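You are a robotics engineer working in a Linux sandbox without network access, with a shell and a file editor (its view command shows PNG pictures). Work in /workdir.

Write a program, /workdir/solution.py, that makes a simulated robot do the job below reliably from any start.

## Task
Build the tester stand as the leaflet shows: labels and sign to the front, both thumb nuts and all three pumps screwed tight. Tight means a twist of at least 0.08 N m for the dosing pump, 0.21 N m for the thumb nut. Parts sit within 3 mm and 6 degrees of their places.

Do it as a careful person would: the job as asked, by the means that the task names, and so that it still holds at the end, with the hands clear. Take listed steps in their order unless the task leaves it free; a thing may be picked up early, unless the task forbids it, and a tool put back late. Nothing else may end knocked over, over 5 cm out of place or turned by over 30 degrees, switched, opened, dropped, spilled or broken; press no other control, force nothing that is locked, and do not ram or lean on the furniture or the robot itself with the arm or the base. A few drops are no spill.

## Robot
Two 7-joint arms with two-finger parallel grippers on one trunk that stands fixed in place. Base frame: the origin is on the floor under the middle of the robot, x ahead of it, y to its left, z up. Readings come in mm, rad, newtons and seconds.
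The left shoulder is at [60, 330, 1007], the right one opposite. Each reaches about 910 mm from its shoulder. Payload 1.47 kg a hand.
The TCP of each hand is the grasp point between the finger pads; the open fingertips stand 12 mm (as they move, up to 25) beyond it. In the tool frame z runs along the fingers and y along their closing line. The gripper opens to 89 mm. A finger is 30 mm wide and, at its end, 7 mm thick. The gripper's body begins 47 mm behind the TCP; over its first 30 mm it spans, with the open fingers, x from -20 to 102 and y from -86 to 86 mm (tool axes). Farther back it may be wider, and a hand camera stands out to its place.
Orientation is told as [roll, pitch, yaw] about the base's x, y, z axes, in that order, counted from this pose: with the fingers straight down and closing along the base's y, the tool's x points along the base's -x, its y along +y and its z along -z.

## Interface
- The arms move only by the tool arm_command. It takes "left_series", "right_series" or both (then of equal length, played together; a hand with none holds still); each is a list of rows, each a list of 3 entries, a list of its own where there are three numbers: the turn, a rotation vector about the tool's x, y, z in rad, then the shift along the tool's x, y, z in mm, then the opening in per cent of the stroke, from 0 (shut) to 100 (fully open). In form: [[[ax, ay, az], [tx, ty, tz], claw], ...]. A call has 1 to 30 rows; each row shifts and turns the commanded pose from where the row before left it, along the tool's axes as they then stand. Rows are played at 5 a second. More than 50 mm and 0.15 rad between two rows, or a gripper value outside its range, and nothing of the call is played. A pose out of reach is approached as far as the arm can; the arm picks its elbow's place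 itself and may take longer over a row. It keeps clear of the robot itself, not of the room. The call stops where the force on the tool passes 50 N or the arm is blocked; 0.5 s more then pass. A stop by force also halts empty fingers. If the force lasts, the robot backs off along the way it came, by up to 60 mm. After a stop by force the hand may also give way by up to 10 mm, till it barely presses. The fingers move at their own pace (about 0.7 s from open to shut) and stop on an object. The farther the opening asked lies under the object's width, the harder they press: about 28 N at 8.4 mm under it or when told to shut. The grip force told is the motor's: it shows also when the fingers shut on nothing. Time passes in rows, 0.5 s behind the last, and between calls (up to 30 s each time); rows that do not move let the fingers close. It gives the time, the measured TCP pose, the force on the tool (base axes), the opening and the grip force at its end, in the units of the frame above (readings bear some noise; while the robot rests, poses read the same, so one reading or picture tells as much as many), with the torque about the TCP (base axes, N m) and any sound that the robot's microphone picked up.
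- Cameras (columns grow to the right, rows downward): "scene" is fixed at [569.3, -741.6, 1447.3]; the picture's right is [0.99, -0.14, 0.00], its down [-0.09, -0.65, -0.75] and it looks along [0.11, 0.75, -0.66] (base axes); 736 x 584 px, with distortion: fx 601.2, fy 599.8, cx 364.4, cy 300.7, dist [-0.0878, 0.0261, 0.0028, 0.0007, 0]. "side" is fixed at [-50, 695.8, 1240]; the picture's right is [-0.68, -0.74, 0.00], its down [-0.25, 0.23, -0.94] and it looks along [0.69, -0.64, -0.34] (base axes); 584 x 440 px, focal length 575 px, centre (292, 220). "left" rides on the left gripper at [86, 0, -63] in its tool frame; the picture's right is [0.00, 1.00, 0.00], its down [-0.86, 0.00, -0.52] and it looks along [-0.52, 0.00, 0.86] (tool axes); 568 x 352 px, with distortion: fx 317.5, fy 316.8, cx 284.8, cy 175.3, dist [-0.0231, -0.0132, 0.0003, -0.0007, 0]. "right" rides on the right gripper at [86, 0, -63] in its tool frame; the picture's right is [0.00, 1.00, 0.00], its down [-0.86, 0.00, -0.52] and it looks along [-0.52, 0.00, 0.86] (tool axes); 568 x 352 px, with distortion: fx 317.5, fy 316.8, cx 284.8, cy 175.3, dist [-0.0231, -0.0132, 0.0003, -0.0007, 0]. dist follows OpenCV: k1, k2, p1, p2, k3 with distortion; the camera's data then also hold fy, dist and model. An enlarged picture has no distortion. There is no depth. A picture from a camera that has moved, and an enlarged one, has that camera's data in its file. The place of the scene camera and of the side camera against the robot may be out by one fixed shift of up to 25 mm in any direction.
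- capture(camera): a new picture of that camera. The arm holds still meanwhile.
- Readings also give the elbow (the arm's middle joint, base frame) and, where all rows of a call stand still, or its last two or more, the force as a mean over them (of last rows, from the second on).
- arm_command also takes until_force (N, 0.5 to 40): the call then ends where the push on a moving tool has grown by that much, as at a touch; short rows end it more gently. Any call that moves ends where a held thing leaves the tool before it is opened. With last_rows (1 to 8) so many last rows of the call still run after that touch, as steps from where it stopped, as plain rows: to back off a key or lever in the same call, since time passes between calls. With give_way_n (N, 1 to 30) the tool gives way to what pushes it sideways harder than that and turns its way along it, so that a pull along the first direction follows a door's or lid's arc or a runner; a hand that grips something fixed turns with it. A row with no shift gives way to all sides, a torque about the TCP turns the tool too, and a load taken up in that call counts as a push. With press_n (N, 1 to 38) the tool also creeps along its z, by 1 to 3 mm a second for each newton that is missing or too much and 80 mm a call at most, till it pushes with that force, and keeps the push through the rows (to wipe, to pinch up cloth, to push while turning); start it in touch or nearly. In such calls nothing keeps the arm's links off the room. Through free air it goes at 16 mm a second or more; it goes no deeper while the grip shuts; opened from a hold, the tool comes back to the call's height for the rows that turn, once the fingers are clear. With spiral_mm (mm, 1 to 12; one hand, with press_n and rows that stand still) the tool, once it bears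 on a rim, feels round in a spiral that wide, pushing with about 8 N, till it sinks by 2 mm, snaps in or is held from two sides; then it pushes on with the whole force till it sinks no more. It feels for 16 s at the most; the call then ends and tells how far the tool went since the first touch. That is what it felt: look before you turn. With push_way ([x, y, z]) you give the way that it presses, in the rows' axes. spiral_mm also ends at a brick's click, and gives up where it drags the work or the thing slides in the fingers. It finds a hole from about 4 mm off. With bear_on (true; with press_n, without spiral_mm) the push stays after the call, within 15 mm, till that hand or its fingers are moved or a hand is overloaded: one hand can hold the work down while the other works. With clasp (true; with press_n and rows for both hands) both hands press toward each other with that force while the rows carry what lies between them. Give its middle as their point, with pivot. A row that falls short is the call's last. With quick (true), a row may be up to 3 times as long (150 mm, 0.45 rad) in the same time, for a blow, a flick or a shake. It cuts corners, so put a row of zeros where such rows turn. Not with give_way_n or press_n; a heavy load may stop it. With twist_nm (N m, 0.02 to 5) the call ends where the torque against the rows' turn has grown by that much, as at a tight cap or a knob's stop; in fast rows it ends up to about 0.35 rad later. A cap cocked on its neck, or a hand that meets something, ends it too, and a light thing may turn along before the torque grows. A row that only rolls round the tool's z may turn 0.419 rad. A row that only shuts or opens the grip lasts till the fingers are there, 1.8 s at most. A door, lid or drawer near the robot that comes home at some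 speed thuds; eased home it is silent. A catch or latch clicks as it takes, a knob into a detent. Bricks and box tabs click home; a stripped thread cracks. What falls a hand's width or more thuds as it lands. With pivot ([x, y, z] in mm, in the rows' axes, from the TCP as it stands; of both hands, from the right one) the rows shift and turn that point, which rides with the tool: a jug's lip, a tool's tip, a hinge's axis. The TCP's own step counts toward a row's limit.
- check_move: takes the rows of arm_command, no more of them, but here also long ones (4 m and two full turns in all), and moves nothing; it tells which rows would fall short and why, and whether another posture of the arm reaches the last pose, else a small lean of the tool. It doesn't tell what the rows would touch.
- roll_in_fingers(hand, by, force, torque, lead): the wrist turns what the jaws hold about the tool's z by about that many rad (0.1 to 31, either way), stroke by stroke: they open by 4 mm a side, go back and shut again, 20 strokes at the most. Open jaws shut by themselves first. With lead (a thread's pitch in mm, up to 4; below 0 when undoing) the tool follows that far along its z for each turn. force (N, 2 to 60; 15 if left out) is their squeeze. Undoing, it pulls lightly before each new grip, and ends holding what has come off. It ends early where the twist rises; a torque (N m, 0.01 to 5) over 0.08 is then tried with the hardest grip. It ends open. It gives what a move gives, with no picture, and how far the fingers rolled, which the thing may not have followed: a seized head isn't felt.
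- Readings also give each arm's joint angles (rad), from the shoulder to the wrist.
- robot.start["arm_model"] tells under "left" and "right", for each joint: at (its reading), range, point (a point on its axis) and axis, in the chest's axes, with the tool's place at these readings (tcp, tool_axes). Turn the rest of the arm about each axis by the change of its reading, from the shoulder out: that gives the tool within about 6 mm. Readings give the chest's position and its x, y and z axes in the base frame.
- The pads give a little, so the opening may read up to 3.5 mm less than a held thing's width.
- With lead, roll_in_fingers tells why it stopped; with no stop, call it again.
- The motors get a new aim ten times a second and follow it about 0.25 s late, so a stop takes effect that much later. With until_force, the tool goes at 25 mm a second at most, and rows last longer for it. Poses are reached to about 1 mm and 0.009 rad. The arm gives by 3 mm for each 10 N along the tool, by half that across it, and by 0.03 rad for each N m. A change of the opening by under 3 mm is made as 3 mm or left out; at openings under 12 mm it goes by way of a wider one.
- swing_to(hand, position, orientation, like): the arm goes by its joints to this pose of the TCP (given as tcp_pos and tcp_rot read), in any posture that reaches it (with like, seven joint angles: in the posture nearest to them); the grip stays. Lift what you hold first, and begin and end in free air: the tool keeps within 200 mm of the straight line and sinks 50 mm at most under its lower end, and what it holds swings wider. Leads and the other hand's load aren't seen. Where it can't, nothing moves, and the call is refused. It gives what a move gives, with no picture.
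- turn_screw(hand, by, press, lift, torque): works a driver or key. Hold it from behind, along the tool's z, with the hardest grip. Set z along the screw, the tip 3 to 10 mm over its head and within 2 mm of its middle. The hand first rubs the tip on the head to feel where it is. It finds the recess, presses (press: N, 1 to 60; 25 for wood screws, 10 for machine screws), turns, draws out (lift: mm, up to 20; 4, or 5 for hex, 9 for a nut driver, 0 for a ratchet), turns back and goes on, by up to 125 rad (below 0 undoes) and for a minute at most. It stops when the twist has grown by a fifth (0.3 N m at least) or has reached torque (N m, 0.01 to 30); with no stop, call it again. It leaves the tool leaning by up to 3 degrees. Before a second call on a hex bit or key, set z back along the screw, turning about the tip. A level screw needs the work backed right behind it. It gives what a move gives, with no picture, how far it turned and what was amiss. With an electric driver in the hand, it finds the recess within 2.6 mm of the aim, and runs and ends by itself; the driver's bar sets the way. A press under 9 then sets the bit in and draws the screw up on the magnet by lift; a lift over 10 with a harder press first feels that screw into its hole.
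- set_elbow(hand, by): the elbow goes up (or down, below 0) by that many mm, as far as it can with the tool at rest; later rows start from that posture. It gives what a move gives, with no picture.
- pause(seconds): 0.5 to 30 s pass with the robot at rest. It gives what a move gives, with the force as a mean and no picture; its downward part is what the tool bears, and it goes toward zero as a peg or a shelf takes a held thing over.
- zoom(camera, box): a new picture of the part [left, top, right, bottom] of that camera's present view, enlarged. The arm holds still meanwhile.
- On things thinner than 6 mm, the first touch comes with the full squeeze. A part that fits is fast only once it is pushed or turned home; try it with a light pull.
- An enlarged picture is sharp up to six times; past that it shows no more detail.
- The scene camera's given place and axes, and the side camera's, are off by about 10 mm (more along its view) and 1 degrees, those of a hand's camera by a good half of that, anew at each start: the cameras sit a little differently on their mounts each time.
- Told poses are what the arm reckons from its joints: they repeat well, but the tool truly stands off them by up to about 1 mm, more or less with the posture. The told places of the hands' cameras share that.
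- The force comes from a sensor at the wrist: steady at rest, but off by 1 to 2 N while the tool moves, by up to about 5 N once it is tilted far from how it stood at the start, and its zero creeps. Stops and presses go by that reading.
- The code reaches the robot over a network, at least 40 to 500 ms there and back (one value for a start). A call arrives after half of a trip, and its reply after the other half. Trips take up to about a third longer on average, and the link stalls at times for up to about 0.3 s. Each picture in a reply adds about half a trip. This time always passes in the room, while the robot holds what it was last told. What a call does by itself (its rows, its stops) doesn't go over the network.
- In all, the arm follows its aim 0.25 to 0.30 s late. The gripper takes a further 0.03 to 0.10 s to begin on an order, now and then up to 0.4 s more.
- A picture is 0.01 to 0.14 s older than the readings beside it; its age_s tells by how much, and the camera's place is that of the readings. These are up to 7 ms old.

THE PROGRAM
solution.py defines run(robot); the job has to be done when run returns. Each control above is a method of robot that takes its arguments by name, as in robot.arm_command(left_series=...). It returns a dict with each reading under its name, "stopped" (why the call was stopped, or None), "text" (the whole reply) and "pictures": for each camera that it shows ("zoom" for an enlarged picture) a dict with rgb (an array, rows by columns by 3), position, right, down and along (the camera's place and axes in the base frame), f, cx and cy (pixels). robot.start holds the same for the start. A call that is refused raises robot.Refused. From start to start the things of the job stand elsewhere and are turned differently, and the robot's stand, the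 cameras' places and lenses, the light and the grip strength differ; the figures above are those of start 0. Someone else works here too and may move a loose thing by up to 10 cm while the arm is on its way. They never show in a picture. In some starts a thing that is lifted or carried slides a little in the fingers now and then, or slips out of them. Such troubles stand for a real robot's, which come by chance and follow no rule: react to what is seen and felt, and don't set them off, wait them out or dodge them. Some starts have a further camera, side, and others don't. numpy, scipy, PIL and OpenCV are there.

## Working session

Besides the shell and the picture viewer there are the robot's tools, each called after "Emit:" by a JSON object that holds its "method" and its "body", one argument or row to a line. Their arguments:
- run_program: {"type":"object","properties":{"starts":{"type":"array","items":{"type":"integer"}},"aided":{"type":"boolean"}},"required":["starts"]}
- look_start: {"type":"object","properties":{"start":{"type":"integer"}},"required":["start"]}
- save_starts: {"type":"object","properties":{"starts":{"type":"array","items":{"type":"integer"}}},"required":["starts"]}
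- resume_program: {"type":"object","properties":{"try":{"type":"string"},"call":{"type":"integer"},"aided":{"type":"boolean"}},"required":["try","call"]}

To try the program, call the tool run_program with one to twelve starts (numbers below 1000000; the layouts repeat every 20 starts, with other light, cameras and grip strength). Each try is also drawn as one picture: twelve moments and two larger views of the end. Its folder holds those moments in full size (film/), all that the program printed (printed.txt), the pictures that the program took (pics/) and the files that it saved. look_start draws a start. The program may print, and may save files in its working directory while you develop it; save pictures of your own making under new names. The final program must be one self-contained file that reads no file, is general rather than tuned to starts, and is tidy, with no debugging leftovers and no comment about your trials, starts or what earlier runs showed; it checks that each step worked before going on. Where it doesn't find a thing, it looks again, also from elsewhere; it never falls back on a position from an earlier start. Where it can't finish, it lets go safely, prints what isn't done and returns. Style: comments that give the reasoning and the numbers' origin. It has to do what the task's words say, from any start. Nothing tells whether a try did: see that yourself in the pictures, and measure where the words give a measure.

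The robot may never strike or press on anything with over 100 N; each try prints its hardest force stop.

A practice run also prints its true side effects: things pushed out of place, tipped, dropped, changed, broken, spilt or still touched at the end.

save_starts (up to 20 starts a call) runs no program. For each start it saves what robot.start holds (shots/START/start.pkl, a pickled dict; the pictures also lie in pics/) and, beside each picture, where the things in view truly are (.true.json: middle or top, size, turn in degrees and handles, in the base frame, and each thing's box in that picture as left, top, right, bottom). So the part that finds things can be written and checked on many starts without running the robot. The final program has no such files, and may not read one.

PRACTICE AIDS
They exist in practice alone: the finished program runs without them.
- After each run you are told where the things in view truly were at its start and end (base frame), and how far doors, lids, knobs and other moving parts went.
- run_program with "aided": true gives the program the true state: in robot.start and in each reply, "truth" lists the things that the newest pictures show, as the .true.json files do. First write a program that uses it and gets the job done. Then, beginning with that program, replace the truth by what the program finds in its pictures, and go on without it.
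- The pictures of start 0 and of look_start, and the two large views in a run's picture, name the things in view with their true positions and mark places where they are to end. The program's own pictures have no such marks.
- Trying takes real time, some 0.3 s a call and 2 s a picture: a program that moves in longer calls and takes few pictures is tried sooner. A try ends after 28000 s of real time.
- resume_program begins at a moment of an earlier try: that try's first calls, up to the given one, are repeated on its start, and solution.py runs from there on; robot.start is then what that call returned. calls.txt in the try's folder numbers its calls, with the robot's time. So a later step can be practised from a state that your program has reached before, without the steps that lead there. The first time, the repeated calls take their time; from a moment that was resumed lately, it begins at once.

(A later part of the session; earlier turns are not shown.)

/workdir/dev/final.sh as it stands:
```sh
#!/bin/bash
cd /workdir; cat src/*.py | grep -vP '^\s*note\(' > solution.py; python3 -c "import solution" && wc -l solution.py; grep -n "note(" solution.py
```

```bash
cd /workdir; cp -r src dev/old/src_085; dev/final.sh; awk 'length>120' solution.py; grep -nE "open\(|pickle|truth|time\.|start[0-9]|trial|debug|TODO" solution.py; python3 -m pyflakes solution.py 2>&1 | head; cat src/b_vision.py | grep -v "^\s*note("
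```

```text
2308 solution.py
python3.13: No module named pyflakes


# --------------------------------------------------------------------------------------------
# Pictures and solids
# --------------------------------------------------------------------------------------------

class Shot:
    """One picture of a hand camera, with the tool's pose and the opening when it was taken."""

    def __init__(self, picture, hand):
        self.hand, self.tool, self.width = hand, hand.pose, hand.width
        self.rgb = picture["rgb"].astype(np.float32)
        self.size = vec(self.rgb.shape[1], self.rgb.shape[0])
        self.focal = vec(picture["f"], picture.get("fy", picture["f"]))
        self.centre = vec(picture["cx"], picture["cy"])
        self.dist = np.array(picture.get("dist", np.zeros(5)), float)

    @property
    def camera(self):
        return self.tool @ self.hand.mount

    def pixels(self, points):
        """Pixels of points given in the camera's frame."""
        k1, k2, p1, p2, k3 = self.dist
        depth = np.maximum(points[..., 2], 1.0)
        x, y = points[..., 0] / depth, points[..., 1] / depth
        r2 = np.minimum(x * x + y * y, 1.5)      # the lens polynomial folds over far outside the picture
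        k = 1 + r2 * (k1 + r2 * (k2 + r2 * k3))
        bent = [x * k + 2 * p1 * x * y + p2 * (r2 + 2 * x * x), y * k + p1 * (r2 + 2 * y * y) + 2 * p2 * x * y]
        return np.stack(bent, -1) * self.focal + self.centre

    def project(self, points):
        return self.pixels(self.camera.inv(points))

    def within(self, uv, margin=2):
        return ((uv >= margin) & (uv <= self.size - 1 - margin)).all(-1)

    def rays(self, uv):
        """Unit directions (base frame) through pixels."""
        uv = np.asarray(uv, float)
        ray = np.concatenate([(uv - self.centre) / self.focal, np.ones(uv.shape[:-1] + (1,))], -1)
        for _ in range(3):
            ray[..., :2] += (uv - self.pixels(ray)) / self.focal
        return unit(ray @ self.camera.R.T)


def sample(image, uv):
    """Bilinear values of an image at an array of pixels of any shape."""
    flat = uv.reshape(-1, 2).astype(np.float32)
    padded = np.zeros((-(-max(len(flat), 1) // 1000) * 1000, 2), np.float32)
    padded[:len(flat)] = flat
    out = cv2.remap(image, padded.reshape(-1, 1000, 2), None, cv2.INTER_LINEAR, borderMode=cv2.BORDER_REPLICATE)
    return out.reshape((-1,) + image.shape[2:])[:len(flat)].reshape(uv.shape[:-1] + image.shape[2:])


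class Box:
    """A block along its model's axes. `own` is 1 where it has the model's colour, 0 for a label."""

    def __init__(self, xs, ys, zs, rounding=0.0, own=1, drawn=True):
        self.lo, self.hi = np.sort(np.array([xs, ys, zs], float), axis=1).T
        self.rounding, self.own, self.drawn = rounding, own, drawn

    def hit(self, eye, rays):
        """Distance along each ray (inf for a miss), and the upward part of the face that it meets."""
        rays = np.where(np.abs(rays) < 1e-9, 1e-9, rays)
        a, b = (self.lo - eye) / rays, (self.hi - eye) / rays
        near = np.minimum(a, b)
        t = near.max(1)
        met = (t < np.maximum(a, b).min(1)) & (t > 0)
        return np.where(met, t, np.inf), (near.argmax(1) == 2) * -np.sign(rays[:, 2])

    def distance(self, points):
        d = np.maximum(self.lo - points, points - self.hi)
        return np.linalg.norm(np.maximum(d, 0), axis=-1) + np.minimum(d.max(-1), 0)

    def edges(self, eye, step):
        """Points on the sharp edges, their tangents, and where the rounded edges appear from the eye."""
        out, r = [], self.rounding
        for along in range(3):
            i, j = (along + 1) % 3, (along + 2) % 3
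            length = self.hi[along] - self.lo[along] - 2 * r - 2
            if length < 1:
                continue
            n = max(1, round(length / step))
            for si in (-1, 1):
                for sj in (-1, 1):
                    p = np.zeros((n, 3))
                    p[:, along] = self.lo[along] + r + 1 + (np.arange(n) + 0.5) / n * length
                    p[:, i], p[:, j] = (self.hi if si > 0 else self.lo)[i], (self.hi if sj > 0 else self.lo)[j]
                    faces = int(si * (eye[i] - p[0, i]) > 0) + int(sj * (eye[j] - p[0, j]) > 0)
                    if faces == 0:
                        continue
                    tangent, corner = np.eye(3)[along], si * np.eye(3)[i] + sj * np.eye(3)[j]
                    way = unit(corner if faces == 2 else np.cross(tangent, eye - p[0]))
                    out.append((p, np.tile(tangent, (n, 1)), p + r * (way * np.sign(way @ corner) - corner)))
        return out


class Rod:
    """A cylinder along its model's z. A hole or a mouth is a very flat one with own = 0."""

    def __init__(self, x, y, radius, zs, rounding=0.0, own=1, drawn=True):
        self.mid, self.radius, self.zs = vec(x, y, 0), radius, zs
        self.lo, self.hi = vec(x - radius, y - radius, zs[0]), vec(x + radius, y + radius, zs[1])
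        self.rounding, self.own, self.drawn = rounding, own, drawn

    def hit(self, eye, rays):
        o, flat = (eye - self.mid)[:2], rays[:, :2]
        a, b = (flat * flat).sum(1) + 1e-12, flat @ o
        square = b * b - a * (o @ o - self.radius ** 2)
        root = np.sqrt(np.maximum(square, 0))
        rise = np.where(np.abs(rays[:, 2]) < 1e-9, 1e-9, rays[:, 2])
        za, zb = (self.zs[0] - eye[2]) / rise, (self.zs[1] - eye[2]) / rise
        side, cap = (-b - root) / a, np.minimum(za, zb)
        t = np.maximum(side, cap)
        met = (square > 0) & (t < np.minimum((root - b) / a, np.maximum(za, zb))) & (t > 0)
        return np.where(met, t, np.inf), (cap > side) * -np.sign(rise)

    def distance(self, points):
        d = np.stack([np.linalg.norm((points - self.mid)[..., :2], axis=-1) - self.radius,
                      np.maximum(self.zs[0] - points[..., 2], points[..., 2] - self.zs[1])], -1)
        return np.linalg.norm(np.maximum(d, 0), axis=-1) + np.minimum(d.max(-1), 0)

    def edges(self, eye, step):
        out, r = [], self.rounding
        angles = np.linspace(0, 2 * np.pi, max(20, int(2 * np.pi * self.radius / step)), endpoint=False)
        radial = np.stack([np.cos(angles), np.sin(angles), 0 * angles], 1)
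        tangent = np.cross(EZ, radial)
        height = self.zs[1] - self.zs[0]
        for z, sign in ((self.zs[1], 1), (self.zs[0], -1))[:2 if height > 1 else 1]:
            p = self.mid + radial * self.radius + EZ * z
            corner = radial + sign * EZ
            both = (((eye - p) * radial).sum(1) > 0) & (sign * (eye[2] - z) > 0)
            way = unit(np.where(both[:, None], corner, np.cross(tangent, eye - p)))
            out.append((p, tangent, p + r * (way * np.sign((way * corner).sum(1))[:, None] - corner)))
        o = (eye - self.mid)[:2]
        if np.linalg.norm(o) > self.radius + 1 and height > 2 * r + 3:
            n = max(2, round(height / step))
            zs = self.zs[0] + r + 1 + (np.arange(n) + 0.5) / n * (height - 2 * r - 2)
            for sign in (-1, 1):
                a = math.atan2(o[1], o[0]) + sign * math.acos(self.radius / np.linalg.norm(o))
                p = self.mid + self.radius * vec(math.cos(a), math.sin(a), 0) + zs[:, None] * EZ
                out.append((p, np.tile(EZ, (n, 1)), p))
        return out


class Thing:
    """A model (solids, and a tone that is high on its colour) at a pose.

    The pose is in the robot's frame, or in that of its `holder`: a hand, or the stand's base. With
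    `creases` the edges between its own faces count too: light comes from above, so tops are brighter.
    """

    shiny = False

    def __init__(self, name, solids, tone=None, pose=None, step=3.0, creases=False, holder=None):
        self.name, self.solids, self.tone, self.pose = name, solids, tone, pose
        self.bulk = solids      # what is in the way of rays and fingers, where that is less than its outline holds
        self.step, self.creases, self.holder = step, creases, holder
        self.lo = np.min([s.lo for s in solids], 0)
        self.hi = np.max([s.hi for s in solids], 0)
        self.middle = (self.lo + self.hi) / 2
        self.corners = self.middle + (self.hi - self.lo) / 2 * grid(*[(1, 1)] * 3)

    def place(self, shot=None):
        """The pose in the robot's frame, now or when the shot was taken."""
        if self.holder is None:
            return self.pose
        return (shot.tool if shot is not None and shot.hand is self.holder else self.holder.pose) @ self.pose

    def glare(self, rgb):
        """From 0 to 1, how far the light has bleached it, if it is of metal."""
        return self.shiny * np.clip((rgb[..., :2].min(-1) - 215) / 35, 0, 1)

    def shade(self, rgb):
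        """What is higher inside the thing than outside at its edges."""
        return self.tone(rgb) + self.glare(rgb)

    def hit(self, eye, rays):
        """Distance, upward part and `own` of what rays in the model's frame meet first."""
        t, up, own = np.full(len(rays), np.inf), np.zeros(len(rays)), np.zeros(len(rays))
        for solid in self.bulk:
            ts, ups = solid.hit(eye, rays)
            nearer = ts < t
            t[nearer], up[nearer], own[nearer] = ts[nearer], ups[nearer], solid.own
        return t, up, own

    def distance(self, points):
        local = self.place().inv(points)
        return np.min([s.distance(local) for s in self.bulk], 0)


def hidden(shot, points, others):
    """Which points (base frame) lie behind one of the other things in this shot."""
    out = np.zeros(len(points), bool)
    for other in others:
        back = other.place(shot).inv
        eye = back(shot.camera.p)
        way = back(points) - eye
        near = np.isfinite(Box(*zip(other.lo, other.hi)).hit(eye, unit(way))[0]) | \
            ((eye > other.lo) & (eye < other.hi)).all()
        if near.any():
            out[near] |= other.hit(eye, unit(way[near]))[0] < np.linalg.norm(way[near], axis=1) - 1.0
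    return out


# --------------------------------------------------------------------------------------------
# Fitting models to the edges in pictures
# --------------------------------------------------------------------------------------------

def brightness(rgb):
    return rgb.mean(-1)


class Outline:
    """The edges that a thing should show in a shot: model points, and image normals to the duller side."""

    def __init__(self, shot, thing, others, creases=True):
        self.shot, self.thing = shot, thing
        place = thing.place(shot)
        eye = place.inv(shot.camera.p)
        pieces = [e for s in thing.solids if s.drawn for e in s.edges(eye, thing.step)]
        sharp, tangent, points = (np.concatenate(a) for a in zip(*pieces))
        reach = np.linalg.norm(sharp - eye, axis=1)
        across = unit(np.cross(tangent, sharp - eye))
        # Two rays, a hair to either side of each edge, tell whether it shows and which side is which.
        (ta, upa, owna), (tb, upb, ownb) = (thing.hit(eye, unit(sharp + s * 0.15 * across - eye)) for s in (1, -1))
        shows = np.abs(np.minimum(ta, tb) - reach) < 2.0
        side = owna - ownb
        self.crease = side == 0
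        if creases and thing.creases:
            nearer = np.clip(np.minimum(tb, 1e6) - np.minimum(ta, 1e6), -9, 9)
            higher = np.where(np.isfinite(ta + tb) & (upa > 0), nearer, 0)
            side = np.where(self.crease, np.where(upa != upb, np.sign(upa - upb), np.fix(higher / 4)), side)
        across = across * -np.sign(side)[:, None]
        uv = shot.project(place(points))
        along = shot.project(place(points + 0.5 * tangent)) - uv
        normal = unit(along[:, ::-1] * vec(1, -1))
        normal *= np.sign(((shot.project(place(points + across)) - uv) * normal).sum(1))[:, None]
        keep = shows & (side != 0) & shot.within(uv, 4) & (shot.camera.inv(place(points))[:, 2] > 25)
        # Nor does an edge show behind another thing, or in front of one of the same colour.
        alike = [other for other in others if other.tone is thing.tone]
        for beside, beyond, things in ((-1.5, -2, others), (1.5, -2, others), (1.5, 400, alike)):
            if keep.any():
                probes = points[keep] + beside * across[keep]
                keep[keep] = ~hidden(shot, place(probes + beyond * unit(probes - eye)), things)
        self.points, self.normal, self.crease = points[keep], normal[keep], self.crease[keep]
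        self.scale = shot.focal[0] / reach[keep]        # px to a mm

    def pixels(self):
        return self.shot.project(self.thing.place(self.shot)(self.points))

    def slopes(self, uv, reach):
        """Offsets (px) along each normal, and how steeply the colour changes there in the expected way."""
        offsets = np.arange(-reach - 2.5, reach + 2.6, 0.5)
        lines = uv[:, None] + offsets[:, None] * self.normal[:, None]
        sideways = (self.normal[:, ::-1] * vec(1, -1))[:, None]
        colour = sum(sample(self.shot.rgb, lines + s * sideways) for s in (-1.2, 0, 1.2)) / 3
        tone = np.where(self.crease[:, None], brightness(colour), self.thing.shade(colour))

        def slope(a):
            return (a[:, :-4] + a[:, 1:-3] - a[:, 3:-1] - a[:, 4:]) / 3

        return offsets[2:-2], np.linalg.norm(slope(colour), axis=-1) * (slope(tone) > 0)

    def match(self, reach):
        """Find each edge in the picture within `reach` px; strong and near ones are preferred."""
        uv = self.pixels()
        offsets, slope = self.slopes(uv, reach)
        left, mid, right = slope[:, :-2], slope[:, 1:-1], slope[:, 2:]
        peak = (mid >= left) & (mid > right) & (mid > 3.0)        # 3 grey levels a pixel is above the grain
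        score = peak * np.minimum(mid, 40) * np.exp(-0.7 * (offsets[1:-1] / reach) ** 2)
        rows, best = np.arange(len(uv)), score.argmax(1)
        a, b, c = left[rows, best], mid[rows, best], right[rows, best]
        shift = offsets[1:-1][best] + 0.25 * (a - c) / np.minimum(a - 2 * b + c, -1e-6)
        self.weight = (score[rows, best] > 0) * np.minimum(b / 12, 1.0)
        self.found = uv + self.normal * np.where(self.weight > 0, shift, 0)[:, None]

    def misfit(self):
        return ((self.pixels() - self.found) * self.normal).sum(1)


def jaws(hand, width):
    return Thing("fingers", finger_solids(width), dark, Pose(), 2.0, holder=hand)


def fingers(shot):
    """The jaws as they stood in a shot."""
    return jaws(shot.hand, shot.width)


class Free:
    """A pose that a fit may change: obj.attr, with a standard deviation (mm, degrees) for each freedom."""

    def __init__(self, obj, attr, spread):
        self.obj, self.attr, self.first = obj, attr, getattr(obj, attr)
        self.spread = np.r_[spread[:3], np.radians(spread[3:])]
        self.axes = np.flatnonzero(self.spread)
        self.values = np.zeros(len(self.axes))

    def set(self, values):
        self.values, d = values, np.zeros(6)
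        d[self.axes] = values * self.spread[self.axes]
        setattr(self.obj, self.attr, self.first.nudged(d))


def solve(outlines, frees, cuts):
    """Gauss-Newton steps that move the free poses onto matched edges; misfits over `cut` px are ignored."""
    def misfits():
        return np.concatenate([o.misfit() for o in outlines])

    trust = np.concatenate([o.weight for o in outlines])
    for cut in cuts:
        error, columns = misfits(), []
        for free in frees:
            values = free.values
            for probe in np.eye(len(values)) * 0.01:
                free.set(values + probe)
                columns.append((misfits() - error) / 0.01)
            free.set(values)
        jacobian, x = np.array(columns).T, np.concatenate([f.values for f in frees])
        # Neighbouring edge points err alike, so each counts as if it were good to 1.5 px only.
        weight = trust * np.clip(1 - (error / cut) ** 2, 0, 1) ** 2 / 1.5 ** 2
        x = x - np.linalg.solve(jacobian.T @ (jacobian * weight[:, None]) + np.eye(len(x)),
                                jacobian.T @ (weight * error) + x)
        for free, values in zip(frees, np.split(x, np.cumsum([len(f.axes) for f in frees]))):
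            free.set(values)


def outlines_of(pairs, others, creases=True):
    out = []
    for shot, thing in pairs:
        around = [o for o in others if o is not thing] + ([] if thing.name == "fingers" else [fingers(shot)])
        around += [jaws(h, h.width) for h in {o.holder for o in others} - {None, shot.hand} if not isinstance(h, Thing)]
        out.append(Outline(shot, thing, around, creases))
    return [o for o in out if len(o.points)]


def fit(pairs, frees, others, reaches):
    """Match and solve in turn for pairs of (shot, thing), with search widths (px) from coarse to fine."""
    outlines = []
    for reach in reaches:
        outlines = outlines_of(pairs, others, creases=reach <= 3)
        if not outlines:
            break
        for outline in outlines:
            outline.match(reach)
        solve(outlines, frees, [1.6 * reach, 0.8 * reach])
    return outlines


def grid(*spans):
    """All combinations of (half width, step) ranges, as rows."""
    axes = [np.arange(-round(half / step), round(half / step) + 1) * step for half, step in spans]
    return np.stack(np.meshgrid(*axes, indexing="ij"), -1).reshape(-1, len(spans))


def search(shots, thing, poses, shifts, others, blur=1.3):
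    """Put the thing at the best of all poses x shifts, judged by the edges that it would have there.

    The pictures are blurred by about half a step of the shifts, so that no edge falls between two.
    """
    best, best_pose = -1.0, poses[0]
    slopes = {}
    for shot in shots:
        smooth = cv2.GaussianBlur(shot.rgb, (0, 0), blur)
        layers = np.dstack([smooth, thing.shade(smooth)]).astype(np.float32) * blur
        slopes[shot] = np.gradient(layers, axis=1), np.gradient(layers, axis=0)
    for pose in poses:
        thing.pose, total, count = pose, np.zeros(len(shifts)), 10
        for o in outlines_of([(s, thing) for s in shots], others, creases=False):
            pick = slice(None, None, len(o.points) // 150 + 1)
            place, normal = thing.place(o.shot), o.normal[pick]
            uv = o.shot.project(place(o.points[pick]) + (shifts @ (place.R @ pose.R.T).T)[:, None])
            slope = sum(sample(slopes[o.shot][k], uv) * normal[:, k, None] for k in (0, 1))
            strength = np.minimum(np.linalg.norm(slope[..., :3], axis=-1) / 16, 1) * (slope[..., 3] < 0)
            total, count = total + (strength * o.shot.within(uv)).sum(1), count + len(normal)
        if total.max() / count > best:
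            best, best_pose = total.max() / count, pose.shifted(shifts[total.argmax()])
    thing.pose = best_pose
    return best


def agreement(outlines):
    """The share of the expected edge points that were found where the model has them, to 1.3 px or 0.5 mm."""
    good = [(o.weight > 0) & (np.abs(o.misfit()) < np.maximum(1.3, 0.5 * o.scale)) for o in outlines]
    return float(np.concatenate(good).mean()) if sum(map(len, good)) >= 15 else 0.0
```

```bash
cd /workdir; cat src/e_find.py | grep -v "^\s*note("
```

```text
# --------------------------------------------------------------------------------------------
# Finding parts in pictures
# --------------------------------------------------------------------------------------------

CELL = 3.0                                                  # mm to a cell of the top view
TOP_VIEW = np.stack(np.meshgrid(np.arange(497, 852, CELL), np.arange(-630, 631, CELL), indexing="ij"), -1)
SURE = 0.5              # share of a part's expected edges that must be found for it to count as seen
PLAIN = 0.85            # above this share the edges alone are proof
FILLED = 0.55           # under it, this share of the part's surface has to show its colour too; gloss pales some


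def at_height(xy, z):
    return np.concatenate([xy, np.full(xy.shape[:-1] + (1,), float(z))], -1)


def covered(shot, things):
    """Mask of the pixels that these things take up in a shot."""
    mask = np.zeros(shot.rgb.shape[:2], np.uint8)
    for thing in things:
        for solid in thing.solids:
            corners = (solid.lo + solid.hi) / 2 + (solid.hi - solid.lo + 2) / 2 * grid(*[(1, 1)] * 3)
            seen = shot.camera.inv(thing.place(shot)(corners))
            if seen[:, 2].min() > 5:
                cv2.fillConvexPoly(mask, cv2.convexHull(np.clip(shot.pixels(seen), -5e3, 5e3).astype(np.int32)), 1)
    return mask > 0


def above_bench(shot, tone, others, bench, quantile=0.5):
    """For each pixel, how far it lies above the bench in a tone. Where nothing is known to stand, most is bare."""
    tones = tone(cv2.GaussianBlur(shot.rgb, (0, 0), 1.0)).astype(np.float32)
    uv = shot.project(at_height(TOP_VIEW[4::4, ::4], bench))
    uv = uv[shot.within(uv)]
    bare = uv[sample(covered(shot, others + [fingers(shot)]).astype(np.uint8), uv) == 0]
    return tones - np.quantile(sample(tones, bare) if len(bare) > 20 else tones, quantile)


def likeness(shot, part, others, bench):
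    """For each pixel, from 0 to 1, how much it has the part's colour."""
    above = above_bench(shot, part.tone, others, bench)
    margin = np.minimum(above - part.contrast[0], part.contrast[1] - above)
    if part.tone is dark:       # so are shadows and the wooden fixtures, but they keep the bench's warm hue
        margin = np.minimum(margin, above_bench(shot, cool, others, bench, 0.3) - 0.08)
    return np.clip(margin / 0.15 + 0.5, 0, 1).astype(np.float32)


def slide(view, mask):
    return cv2.filter2D(view, -1, mask, borderType=cv2.BORDER_CONSTANT)


def candidates(shots, part, stances, others, bench):
    """Poses at which the part's colour fills its cross-sections and ends round them, the best first.

    A stance is a pose that gives the height and the axes. The pictures are laid out as top views at
    three heights within the part, and its cross-sections at these heights are slid over them.
    """
    layers = []
    for shot in shots:
        free = ~covered(shot, [fingers(shot)] + [o for o in others if o.tone is part.tone])
        layers.append(np.dstack([likeness(shot, part, others, bench) * free, free]).astype(np.float32))
    own, body, found = Thing(part.name, [s for s in part.solids if s.own]), part.body, []
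    for stance in stances:
        radius = np.linalg.norm((body @ stance.R.T)[:, :2], axis=1).max()
        heights = np.quantile((body @ stance.R.T)[:, 2], [0.2, 0.5, 0.8])
        views = np.zeros((3,) + TOP_VIEW.shape, np.float32)
        for view, height in zip(views, heights):
            for shot, layer in zip(shots, layers):
                uv = shot.project(at_height(TOP_VIEW, stance.p[2] + height))
                view += sample(layer, uv) * shot.within(uv)[..., None]
        cells = grid((radius + 10, CELL), (radius + 10, CELL))
        side = math.isqrt(len(cells))
        own.pose = Pose(R=stance.R)
        gaps = np.array([own.distance(at_height(cells, height)).reshape(side, side) for height in heights])
        masks = np.dstack(list(gaps < 1) + [np.abs(gaps.min(0) - 7) < 3]).astype(np.float32)
        best, best_yaw = np.zeros(TOP_VIEW.shape[:2]), np.zeros(TOP_VIEW.shape[:2])
        for yaw in yaws_to_try(part, stance)[0]:
            turned = cv2.warpAffine(masks, cv2.getRotationMatrix2D((side // 2, side // 2), yaw, 1), (side, side))
            *cores, halo = cv2.split(turned)
            inside = sum(slide(view, core) for view, core in zip(views, cores))
            around = slide(views.mean(0), halo)
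            score = inside[..., 0] / np.maximum(inside[..., 1], 0.7 * np.sum(cores))
            score -= 0.6 * around[..., 0] / np.maximum(around[..., 1], 0.3 * halo.sum())
            best_yaw[score > best], best = yaw, np.maximum(best, score)
        for _ in range(4):
            cell = np.unravel_index(best.argmax(), best.shape)
            if best[cell] > 0.2:
                found.append((best[cell], Pose(vec(*TOP_VIEW[cell], stance.p[2]), rz(best_yaw[cell]) @ stance.R)))
            best[np.linalg.norm(TOP_VIEW - TOP_VIEW[cell], axis=-1) < 25] = 0
    return sorted(found, key=lambda f: -f[0])


def yaws_to_try(part, stance):
    """Yaws for the search by colour, and further turns from the best of those for the search by edges."""
    period = part.period if stance.tilt < 45 else 360
    length = np.abs(stance.R @ (part.hi - part.lo))[:2].max()
    if length > 80:
        return np.arange(-period / 2, period / 2, 5.0), np.linspace(-5, 5, 7)
    return [0.0], np.arange(-period / 2, period / 2, period / 20) if period else [0.0]


def surface(solids, spacing):
    """Points all over the faces of solids, about `spacing` apart."""
    out = []
    for solid in solids:
        axes = [np.linspace(a, b, math.ceil((b - a) / spacing) + 1) for a, b in zip(solid.lo, solid.hi)]
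        points = np.stack(np.meshgrid(*axes), -1).reshape(-1, 3)
        points = points[Box(*zip(solid.lo, solid.hi)).distance(points) > -1e-6]
        if isinstance(solid, Rod):
            way = (points - solid.mid)[:, :2]
            points[:, :2] = solid.mid[:2] + unit(way) * np.abs(way).max(1, keepdims=True)
        out.append(points)
    return np.concatenate(out)


def refine(shots, part, others, spread=(3, 3, 0, 0, 0, 4), reaches=(3, 2, 2)):
    """Fit the part's pose to its edges, from where it is thought to be. Gives the share of edges found."""
    return agreement(fit([(s, part) for s in shots], [Free(part, "pose", spread)], others, reaches))


def home_in(shots, part, pose, turns, others, span=7.5):
    """Search the edges within `span` mm of a pose and at these turns from it, then fit."""
    poses = [Pose(pose.p, rz(yaw) @ pose.R) for yaw in turns]
    search(shots, part, poses, grid((span, 1.5), (span, 1.5), (0, 1)), others)
    return refine(shots, part, others)


def find(shots, part, others, bench):
    """The pose of a part that stands as it was laid out, or None if it isn't seen."""
    best, best_pose = 0.0, None
    for fill, pose in candidates(shots, part, [Pose((0, 0, bench + part.fixture))], others, bench):
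        if fill + 1 < best:
            break
        share = home_in(shots, part, pose, yaws_to_try(part, pose)[1], others)
        if share > SURE and overlap(part, part.pose, others) < 0.2 and fill + share > best:
            best, best_pose = fill + share, part.pose
    return best_pose


def overlap(part, pose, others):
    """The share of a part's surface that would lie inside other things."""
    return sum((other.distance(pose(part.body)) < -3).mean() for other in others if other is not part)


def silhouette(shot, part, others, bench):
    """Mask of what has the part's colour, with labels, holes and glare spots filled in."""
    alike = [other for other in others if other.tone is part.tone and other is not part]
    mask = likeness(shot, part, others, bench) + part.glare(shot.rgb) > 0.5
    mask = (mask & ~covered(shot, alike + [fingers(shot)])).astype(np.uint8)
    contours = cv2.findContours(mask, cv2.RETR_EXTERNAL, cv2.CHAIN_APPROX_SIMPLE)[0]
    return cv2.drawContours(mask, contours, -1, 1, cv2.FILLED)


def in_view(shot, part, others):
    """The pixels of the points on a part's surface, and which of these the shot shows."""
    body = part.place(shot)(part.body)
    uv = shot.project(body)
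    return uv, shot.within(uv) & ~hidden(shot, body, [other for other in others if other is not part] + [fingers(shot)])


def filling(shots, part, others, bench):
    """The share of the part, as far as it is in view, that has its colour."""
    values = [np.zeros(3)]
    for shot in shots:
        uv, seen = in_view(shot, part, others)
        mask = cv2.dilate(silhouette(shot, part, others, bench), np.ones((5, 5)))       # its border counts as inside
        values.append(sample(mask.astype(np.float32), uv[seen]))
    return float(np.concatenate(values).mean())


def recognised(shots, part, others, bench, share):
    """Whether a part is where a fit that found this share of its edges has put it. Edges may fit clutter by chance."""
    return share > PLAIN or (share > SURE and filling(shots, part, others, bench) > FILLED)


def straying(shot, part, middle, others, bench):
    """For each pixel, how far it lies outside the part's colour: up to 15 mm, or 2 where that may be hidden."""
    mask, distance = silhouette(shot, part, others, bench), np.linalg.norm(middle - shot.camera.p)
    outside = np.minimum(cv2.distanceTransform(1 - mask, cv2.DIST_L2, 3) * distance / shot.focal[0], 15)
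    uv = np.stack(np.meshgrid(np.arange(2, shot.size[0], 4), np.arange(2, shot.size[1], 4)), -1)
    behind = hidden(shot, shot.camera.p + (distance - 25) * shot.rays(uv).reshape(-1, 3), others + [fingers(shot)])
    behind = cv2.resize(behind.reshape(uv.shape[:2]).astype(np.uint8), mask.shape[::-1])
    return np.where(behind, np.minimum(outside, 2), outside).astype(np.float32)


def tumble(shots, maps, part, middle, stance, bench, count):
    """Poses near a point that keep the part within its colour, the best first: level in a stance, or (None) anyhow.

    Many poses start in random attitudes; each tries ever smaller random steps and keeps those that are better.
    """
    chance, each, tries = np.random.default_rng(1), np.arange(count), 10
    points = chance.permutation(part.body)[:120] - part.middle
    radius, free = np.linalg.norm(points, axis=1).max(), vec(1, 1, 1) if stance is None else EZ
    places = middle + chance.normal(size=(count, 3)) * 0.2 * radius
    axes = turn(chance.normal(size=(count, 3)) * 9 * free) @ (stance or Pose()).R
    for size in np.geomspace(0.3 * radius, 0.4, 36):
        steps = chance.normal(size=(count, tries, 6)) * size * (np.arange(tries) > 0)[:, None]
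        places = places[:, None] + 0.5 * steps[..., :3]
        axes = turn(steps[..., 3:].reshape(-1, 3) * free / radius).reshape(count, tries, 3, 3) @ axes[:, None]
        cloud = places[:, :, None] + points @ axes.swapaxes(-1, -2)
        sunk = np.maximum(bench - cloud[..., 2], 0)
        costs = sunk + sum(sample(strays, shot.project(cloud)) for shot, strays in zip(shots, maps))
        best = costs.mean(-1).argmin(1)
        places, axes, costs = places[each, best], axes[each, best], costs.mean(-1)[each, best]
    return [Pose(places[k] - axes[k] @ part.middle, axes[k]) for k in np.argsort(costs)]


def ground(points, others, bench):
    """The height of what is under each point. A point that is deep in a thing is taken to be beside it."""
    heights = np.full(len(points), bench)
    for other in others:
        local = other.place().inv(points)
        for solid in other.bulk if other.place().R[2, 2] > 0.95 else []:
            above = local[:, 2] - solid.hi[2]
            over = (solid.distance(at_height(local[:, :2], solid.hi[2] - 1)) < 0) & (above > -14)
            heights[over] = np.maximum(heights, points[:, 2] - above)[over]
    return heights


def settled(part, others, bench):
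    """The pose in which a part would come to rest from where it is, without sliding.

    Its centre sinks as far as it can while no point goes under what is below it: for small tilts, a linear program.
    A tilt has to gain 2 mm to a radian, so that round things don't roll for nothing.
    """
    pose, body = part.pose, surface([s for s in part.solids if s.own], 3.4)     # closer than the base's walls are thick
    for limit in (0.3, 0.2, 0.1, 0.03):
        points, centre = pose(body), pose(part.centre)
        (x, y, _), gaps = (points - centre).T, points[:, 2] - ground(points, others, bench)
        near = gaps < gaps.min() + 2 * limit * np.hypot(x, y).max()
        rise, *tilts = linprog([1, 2, 2, 2, 2], -np.stack([x * 0 + 1, y, -x, -y, x], 1)[near], gaps[near],
                               bounds=[(None, None)] + [(0, limit)] * 4).x
        tip = turn(vec(tilts[0] - tilts[2], tilts[1] - tilts[3], 0))
        pose = Pose(centre + tip @ (pose.p - centre) + rise * EZ, tip @ pose.R)
    return pose


def plausible(shots, part, others, bench):
    """Whether a part lies on something (a fit may be 8 mm off in depth), not inside it, and in view.

    Where little of it would show, clutter passes for it; of three shots, more than one has to show it.
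    """
    body = part.pose(part.body)
    gaps = [body[:, 2].min() - bench] + [other.distance(body).min() for other in others if other is not part]
    return (gaps[0] > -8 and min(gaps) < 8 and overlap(part, part.pose, others) < 0.2
            and sum(in_view(shot, part, others)[1].mean() for shot in shots) > 0.6 * (len(shots) - 1))


def find_fallen(shots, part, rough, others, bench):
    """The pose of a part that lies anyhow near a rough one, or None if it isn't seen there."""
    middle, best, best_pose = rough(part.middle), 0.0, None
    maps = [straying(shot, part, middle, others, bench) for shot in shots]
    level = [tumble(shots, maps, part, middle, stance, bench, 16)[0] for stance in part.stances]
    askew = []
    for pose in tumble(shots, maps, part, middle, None, bench, 64):
        if len(askew) < 3 and all(pose.R[:, 2] @ other.R[:, 2] < 0.94 for other in askew):
            askew.append(pose)
    for pose, free in [(pose, False) for pose in level] + [(pose, True) for pose in level + askew + [rough]]:
        # A block looks the same from both faces, and is taken to lie the right way up.
        part.pose = pose @ Pose(2 * part.middle, ry(180)) if part.period == 180 and pose.R[2, 2] < 0 else pose
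        for resting in (False, True) if free else (True,):
            if resting:
                for reaches in ((8, 5), (3, 2, 2)):
                    part.pose = settled(part, others, bench)
                    share = refine(shots, part, others, (5, 5, 0.3, 0.3, 0.3, 10), reaches)
            else:
                share = refine(shots, part, others, (5, 5, 8, 10, 10, 10), (8, 5, 3, 2, 2))
            if not plausible(shots, part, others, bench) or not recognised(shots, part, others, bench, share):
                continue
            # More freedom always fits a little better, and a pose is less likely the farther it is from rest.
            unrest = np.linalg.norm(settled(part, others, bench)(part.body) - part.pose(part.body), axis=1).mean()
            merit = share + filling(shots, part, others, bench) - overlap(part, part.pose, others)
            merit -= min(unrest, 6) / 30 + 0.05 * (not resting)
            if merit > best:
                best, best_pose = merit, part.pose
    if best_pose is not None and not part.period:
        # A round part's turn isn't seen. Its y, along which it is gripped, is made level.
        x, y, z = best_pose.R[:, 2]
        return Pose(best_pose.p, rz(math.degrees(math.atan2(y, x))) @ ry(math.degrees(math.acos(np.clip(z, -1, 1)))))
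    return best_pose


def standing_out(shot, part, poses):
    """The pose at which the part's outline holds the most of its colour, against a band round it."""
    tone, free, kept = part.tone(shot.rgb), ~covered(shot, [fingers(shot)]), part.pose
    contrasts = []
    for part.pose in poses:
        mask = covered(shot, [part]).astype(np.uint8)
        core, band = cv2.erode(mask, np.ones((5, 5))), cv2.dilate(mask, np.ones((9, 9))) - mask
        contrasts.append(tone[free & (core > 0)].mean() - tone[free & (band > 0)].mean())
    part.pose = kept
    return poses[np.argmax(contrasts)]


def find_fingers(hand, shots):
    """Shift the camera's mount, which may be 15 mm off its told place, till the fingers fit the pictures."""
    seen = fingers(shots[0])
    search(shots, seen, [Pose()], grid((15, 1.5), (12, 1.5), (20, 2)), [])
    hand.mount = hand.mount.shifted(-seen.pose.p)
    fit([(s, fingers(s)) for s in shots], [Free(hand, "mount", (9, 9, 9, 0, 0, 0))], [], (3, 2, 2))


def calibrate(hand, shots, base, others):
    """Fit the camera's mount and the base's pose to views of the base from several sides, and to the fingers."""
    rough, outlines = base.pose, []
    for shot in shots:
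        # Each view is matched on its own first: a mount that is off by a degree moves the base by 5 mm,
        # which is more than the distance between its many parallel edges.
        home_in([shot], base, rough, np.linspace(-3, 3, 7), others, span=12)
        free = Free(base, "pose", (4, 4, 6, 1, 1, 2))
        views = fit([(shot, base), (shot, fingers(shot))], [free], others, (3, 2, 2))
        outlines += views if agreement(views) > SURE else []
    base.pose = rough
    frees = [Free(hand, "mount", (5, 5, 5, 1, 1, 1)), Free(base, "pose", (9, 9, 9, 0, 0, 3))]
    if outlines:
        solve(outlines, frees, (30, 15, 8, 4, 2))
    pairs = [(shot, thing) for shot in shots for thing in (base, fingers(shot))]
    frees += [Free(shot, "tool", (0.5, 0.5, 0.5, 0.1, 0.1, 0.1)) for shot in shots]     # each posture's own error
    return agreement([o for o in fit(pairs, frees, others, (2, 1.5, 1.5)) if o.thing is base])


def face_label(shots, bottle, others, bench):
    """Turn a bottle's model by quarter turns till its label is on the side that lacks the bottle's colour.

    In the bottle's tone a label lies below the bench and a bare side 0.3 or more above it, but both
    grow pale when seen at a slant. Gives False if the pictures show neither the label nor three bare sides.
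    """
    mid, half = (bottle.label.lo + bottle.label.hi) / 2, (bottle.label.hi - bottle.label.lo) / 2
    patch = mid + 0.7 * half * grid((0, 1), (1, 0.25), (1, 0.25))
    sides = [bottle.pose @ Pose(R=rz(90 * k)) for k in range(4)]
    tones, squarest = np.full(4, np.nan), np.full(4, 0.25)
    for shot in shots:
        above = above_bench(shot, bottle.tone, others, bench)
        around = [other for other in others if other is not bottle] + [fingers(shot)]
        for k, side in enumerate(sides):
            facing, uv = unit(shot.camera.p - side(mid)) @ -side.R[:, 0], shot.project(side(patch))
            seen = shot.within(uv) & ~hidden(shot, side(patch), around)
            if facing > squarest[k] and seen.mean() > 0.4:
                tones[k], squarest[k] = np.median(sample(above, uv[seen])), facing
    choices = np.flatnonzero(tones < 0.05 if (tones < 0.05).any() else ~(tones > 0.25))
    if len(choices) == 1:
        bottle.pose = sides[choices[0]]
    return len(choices) == 1
```

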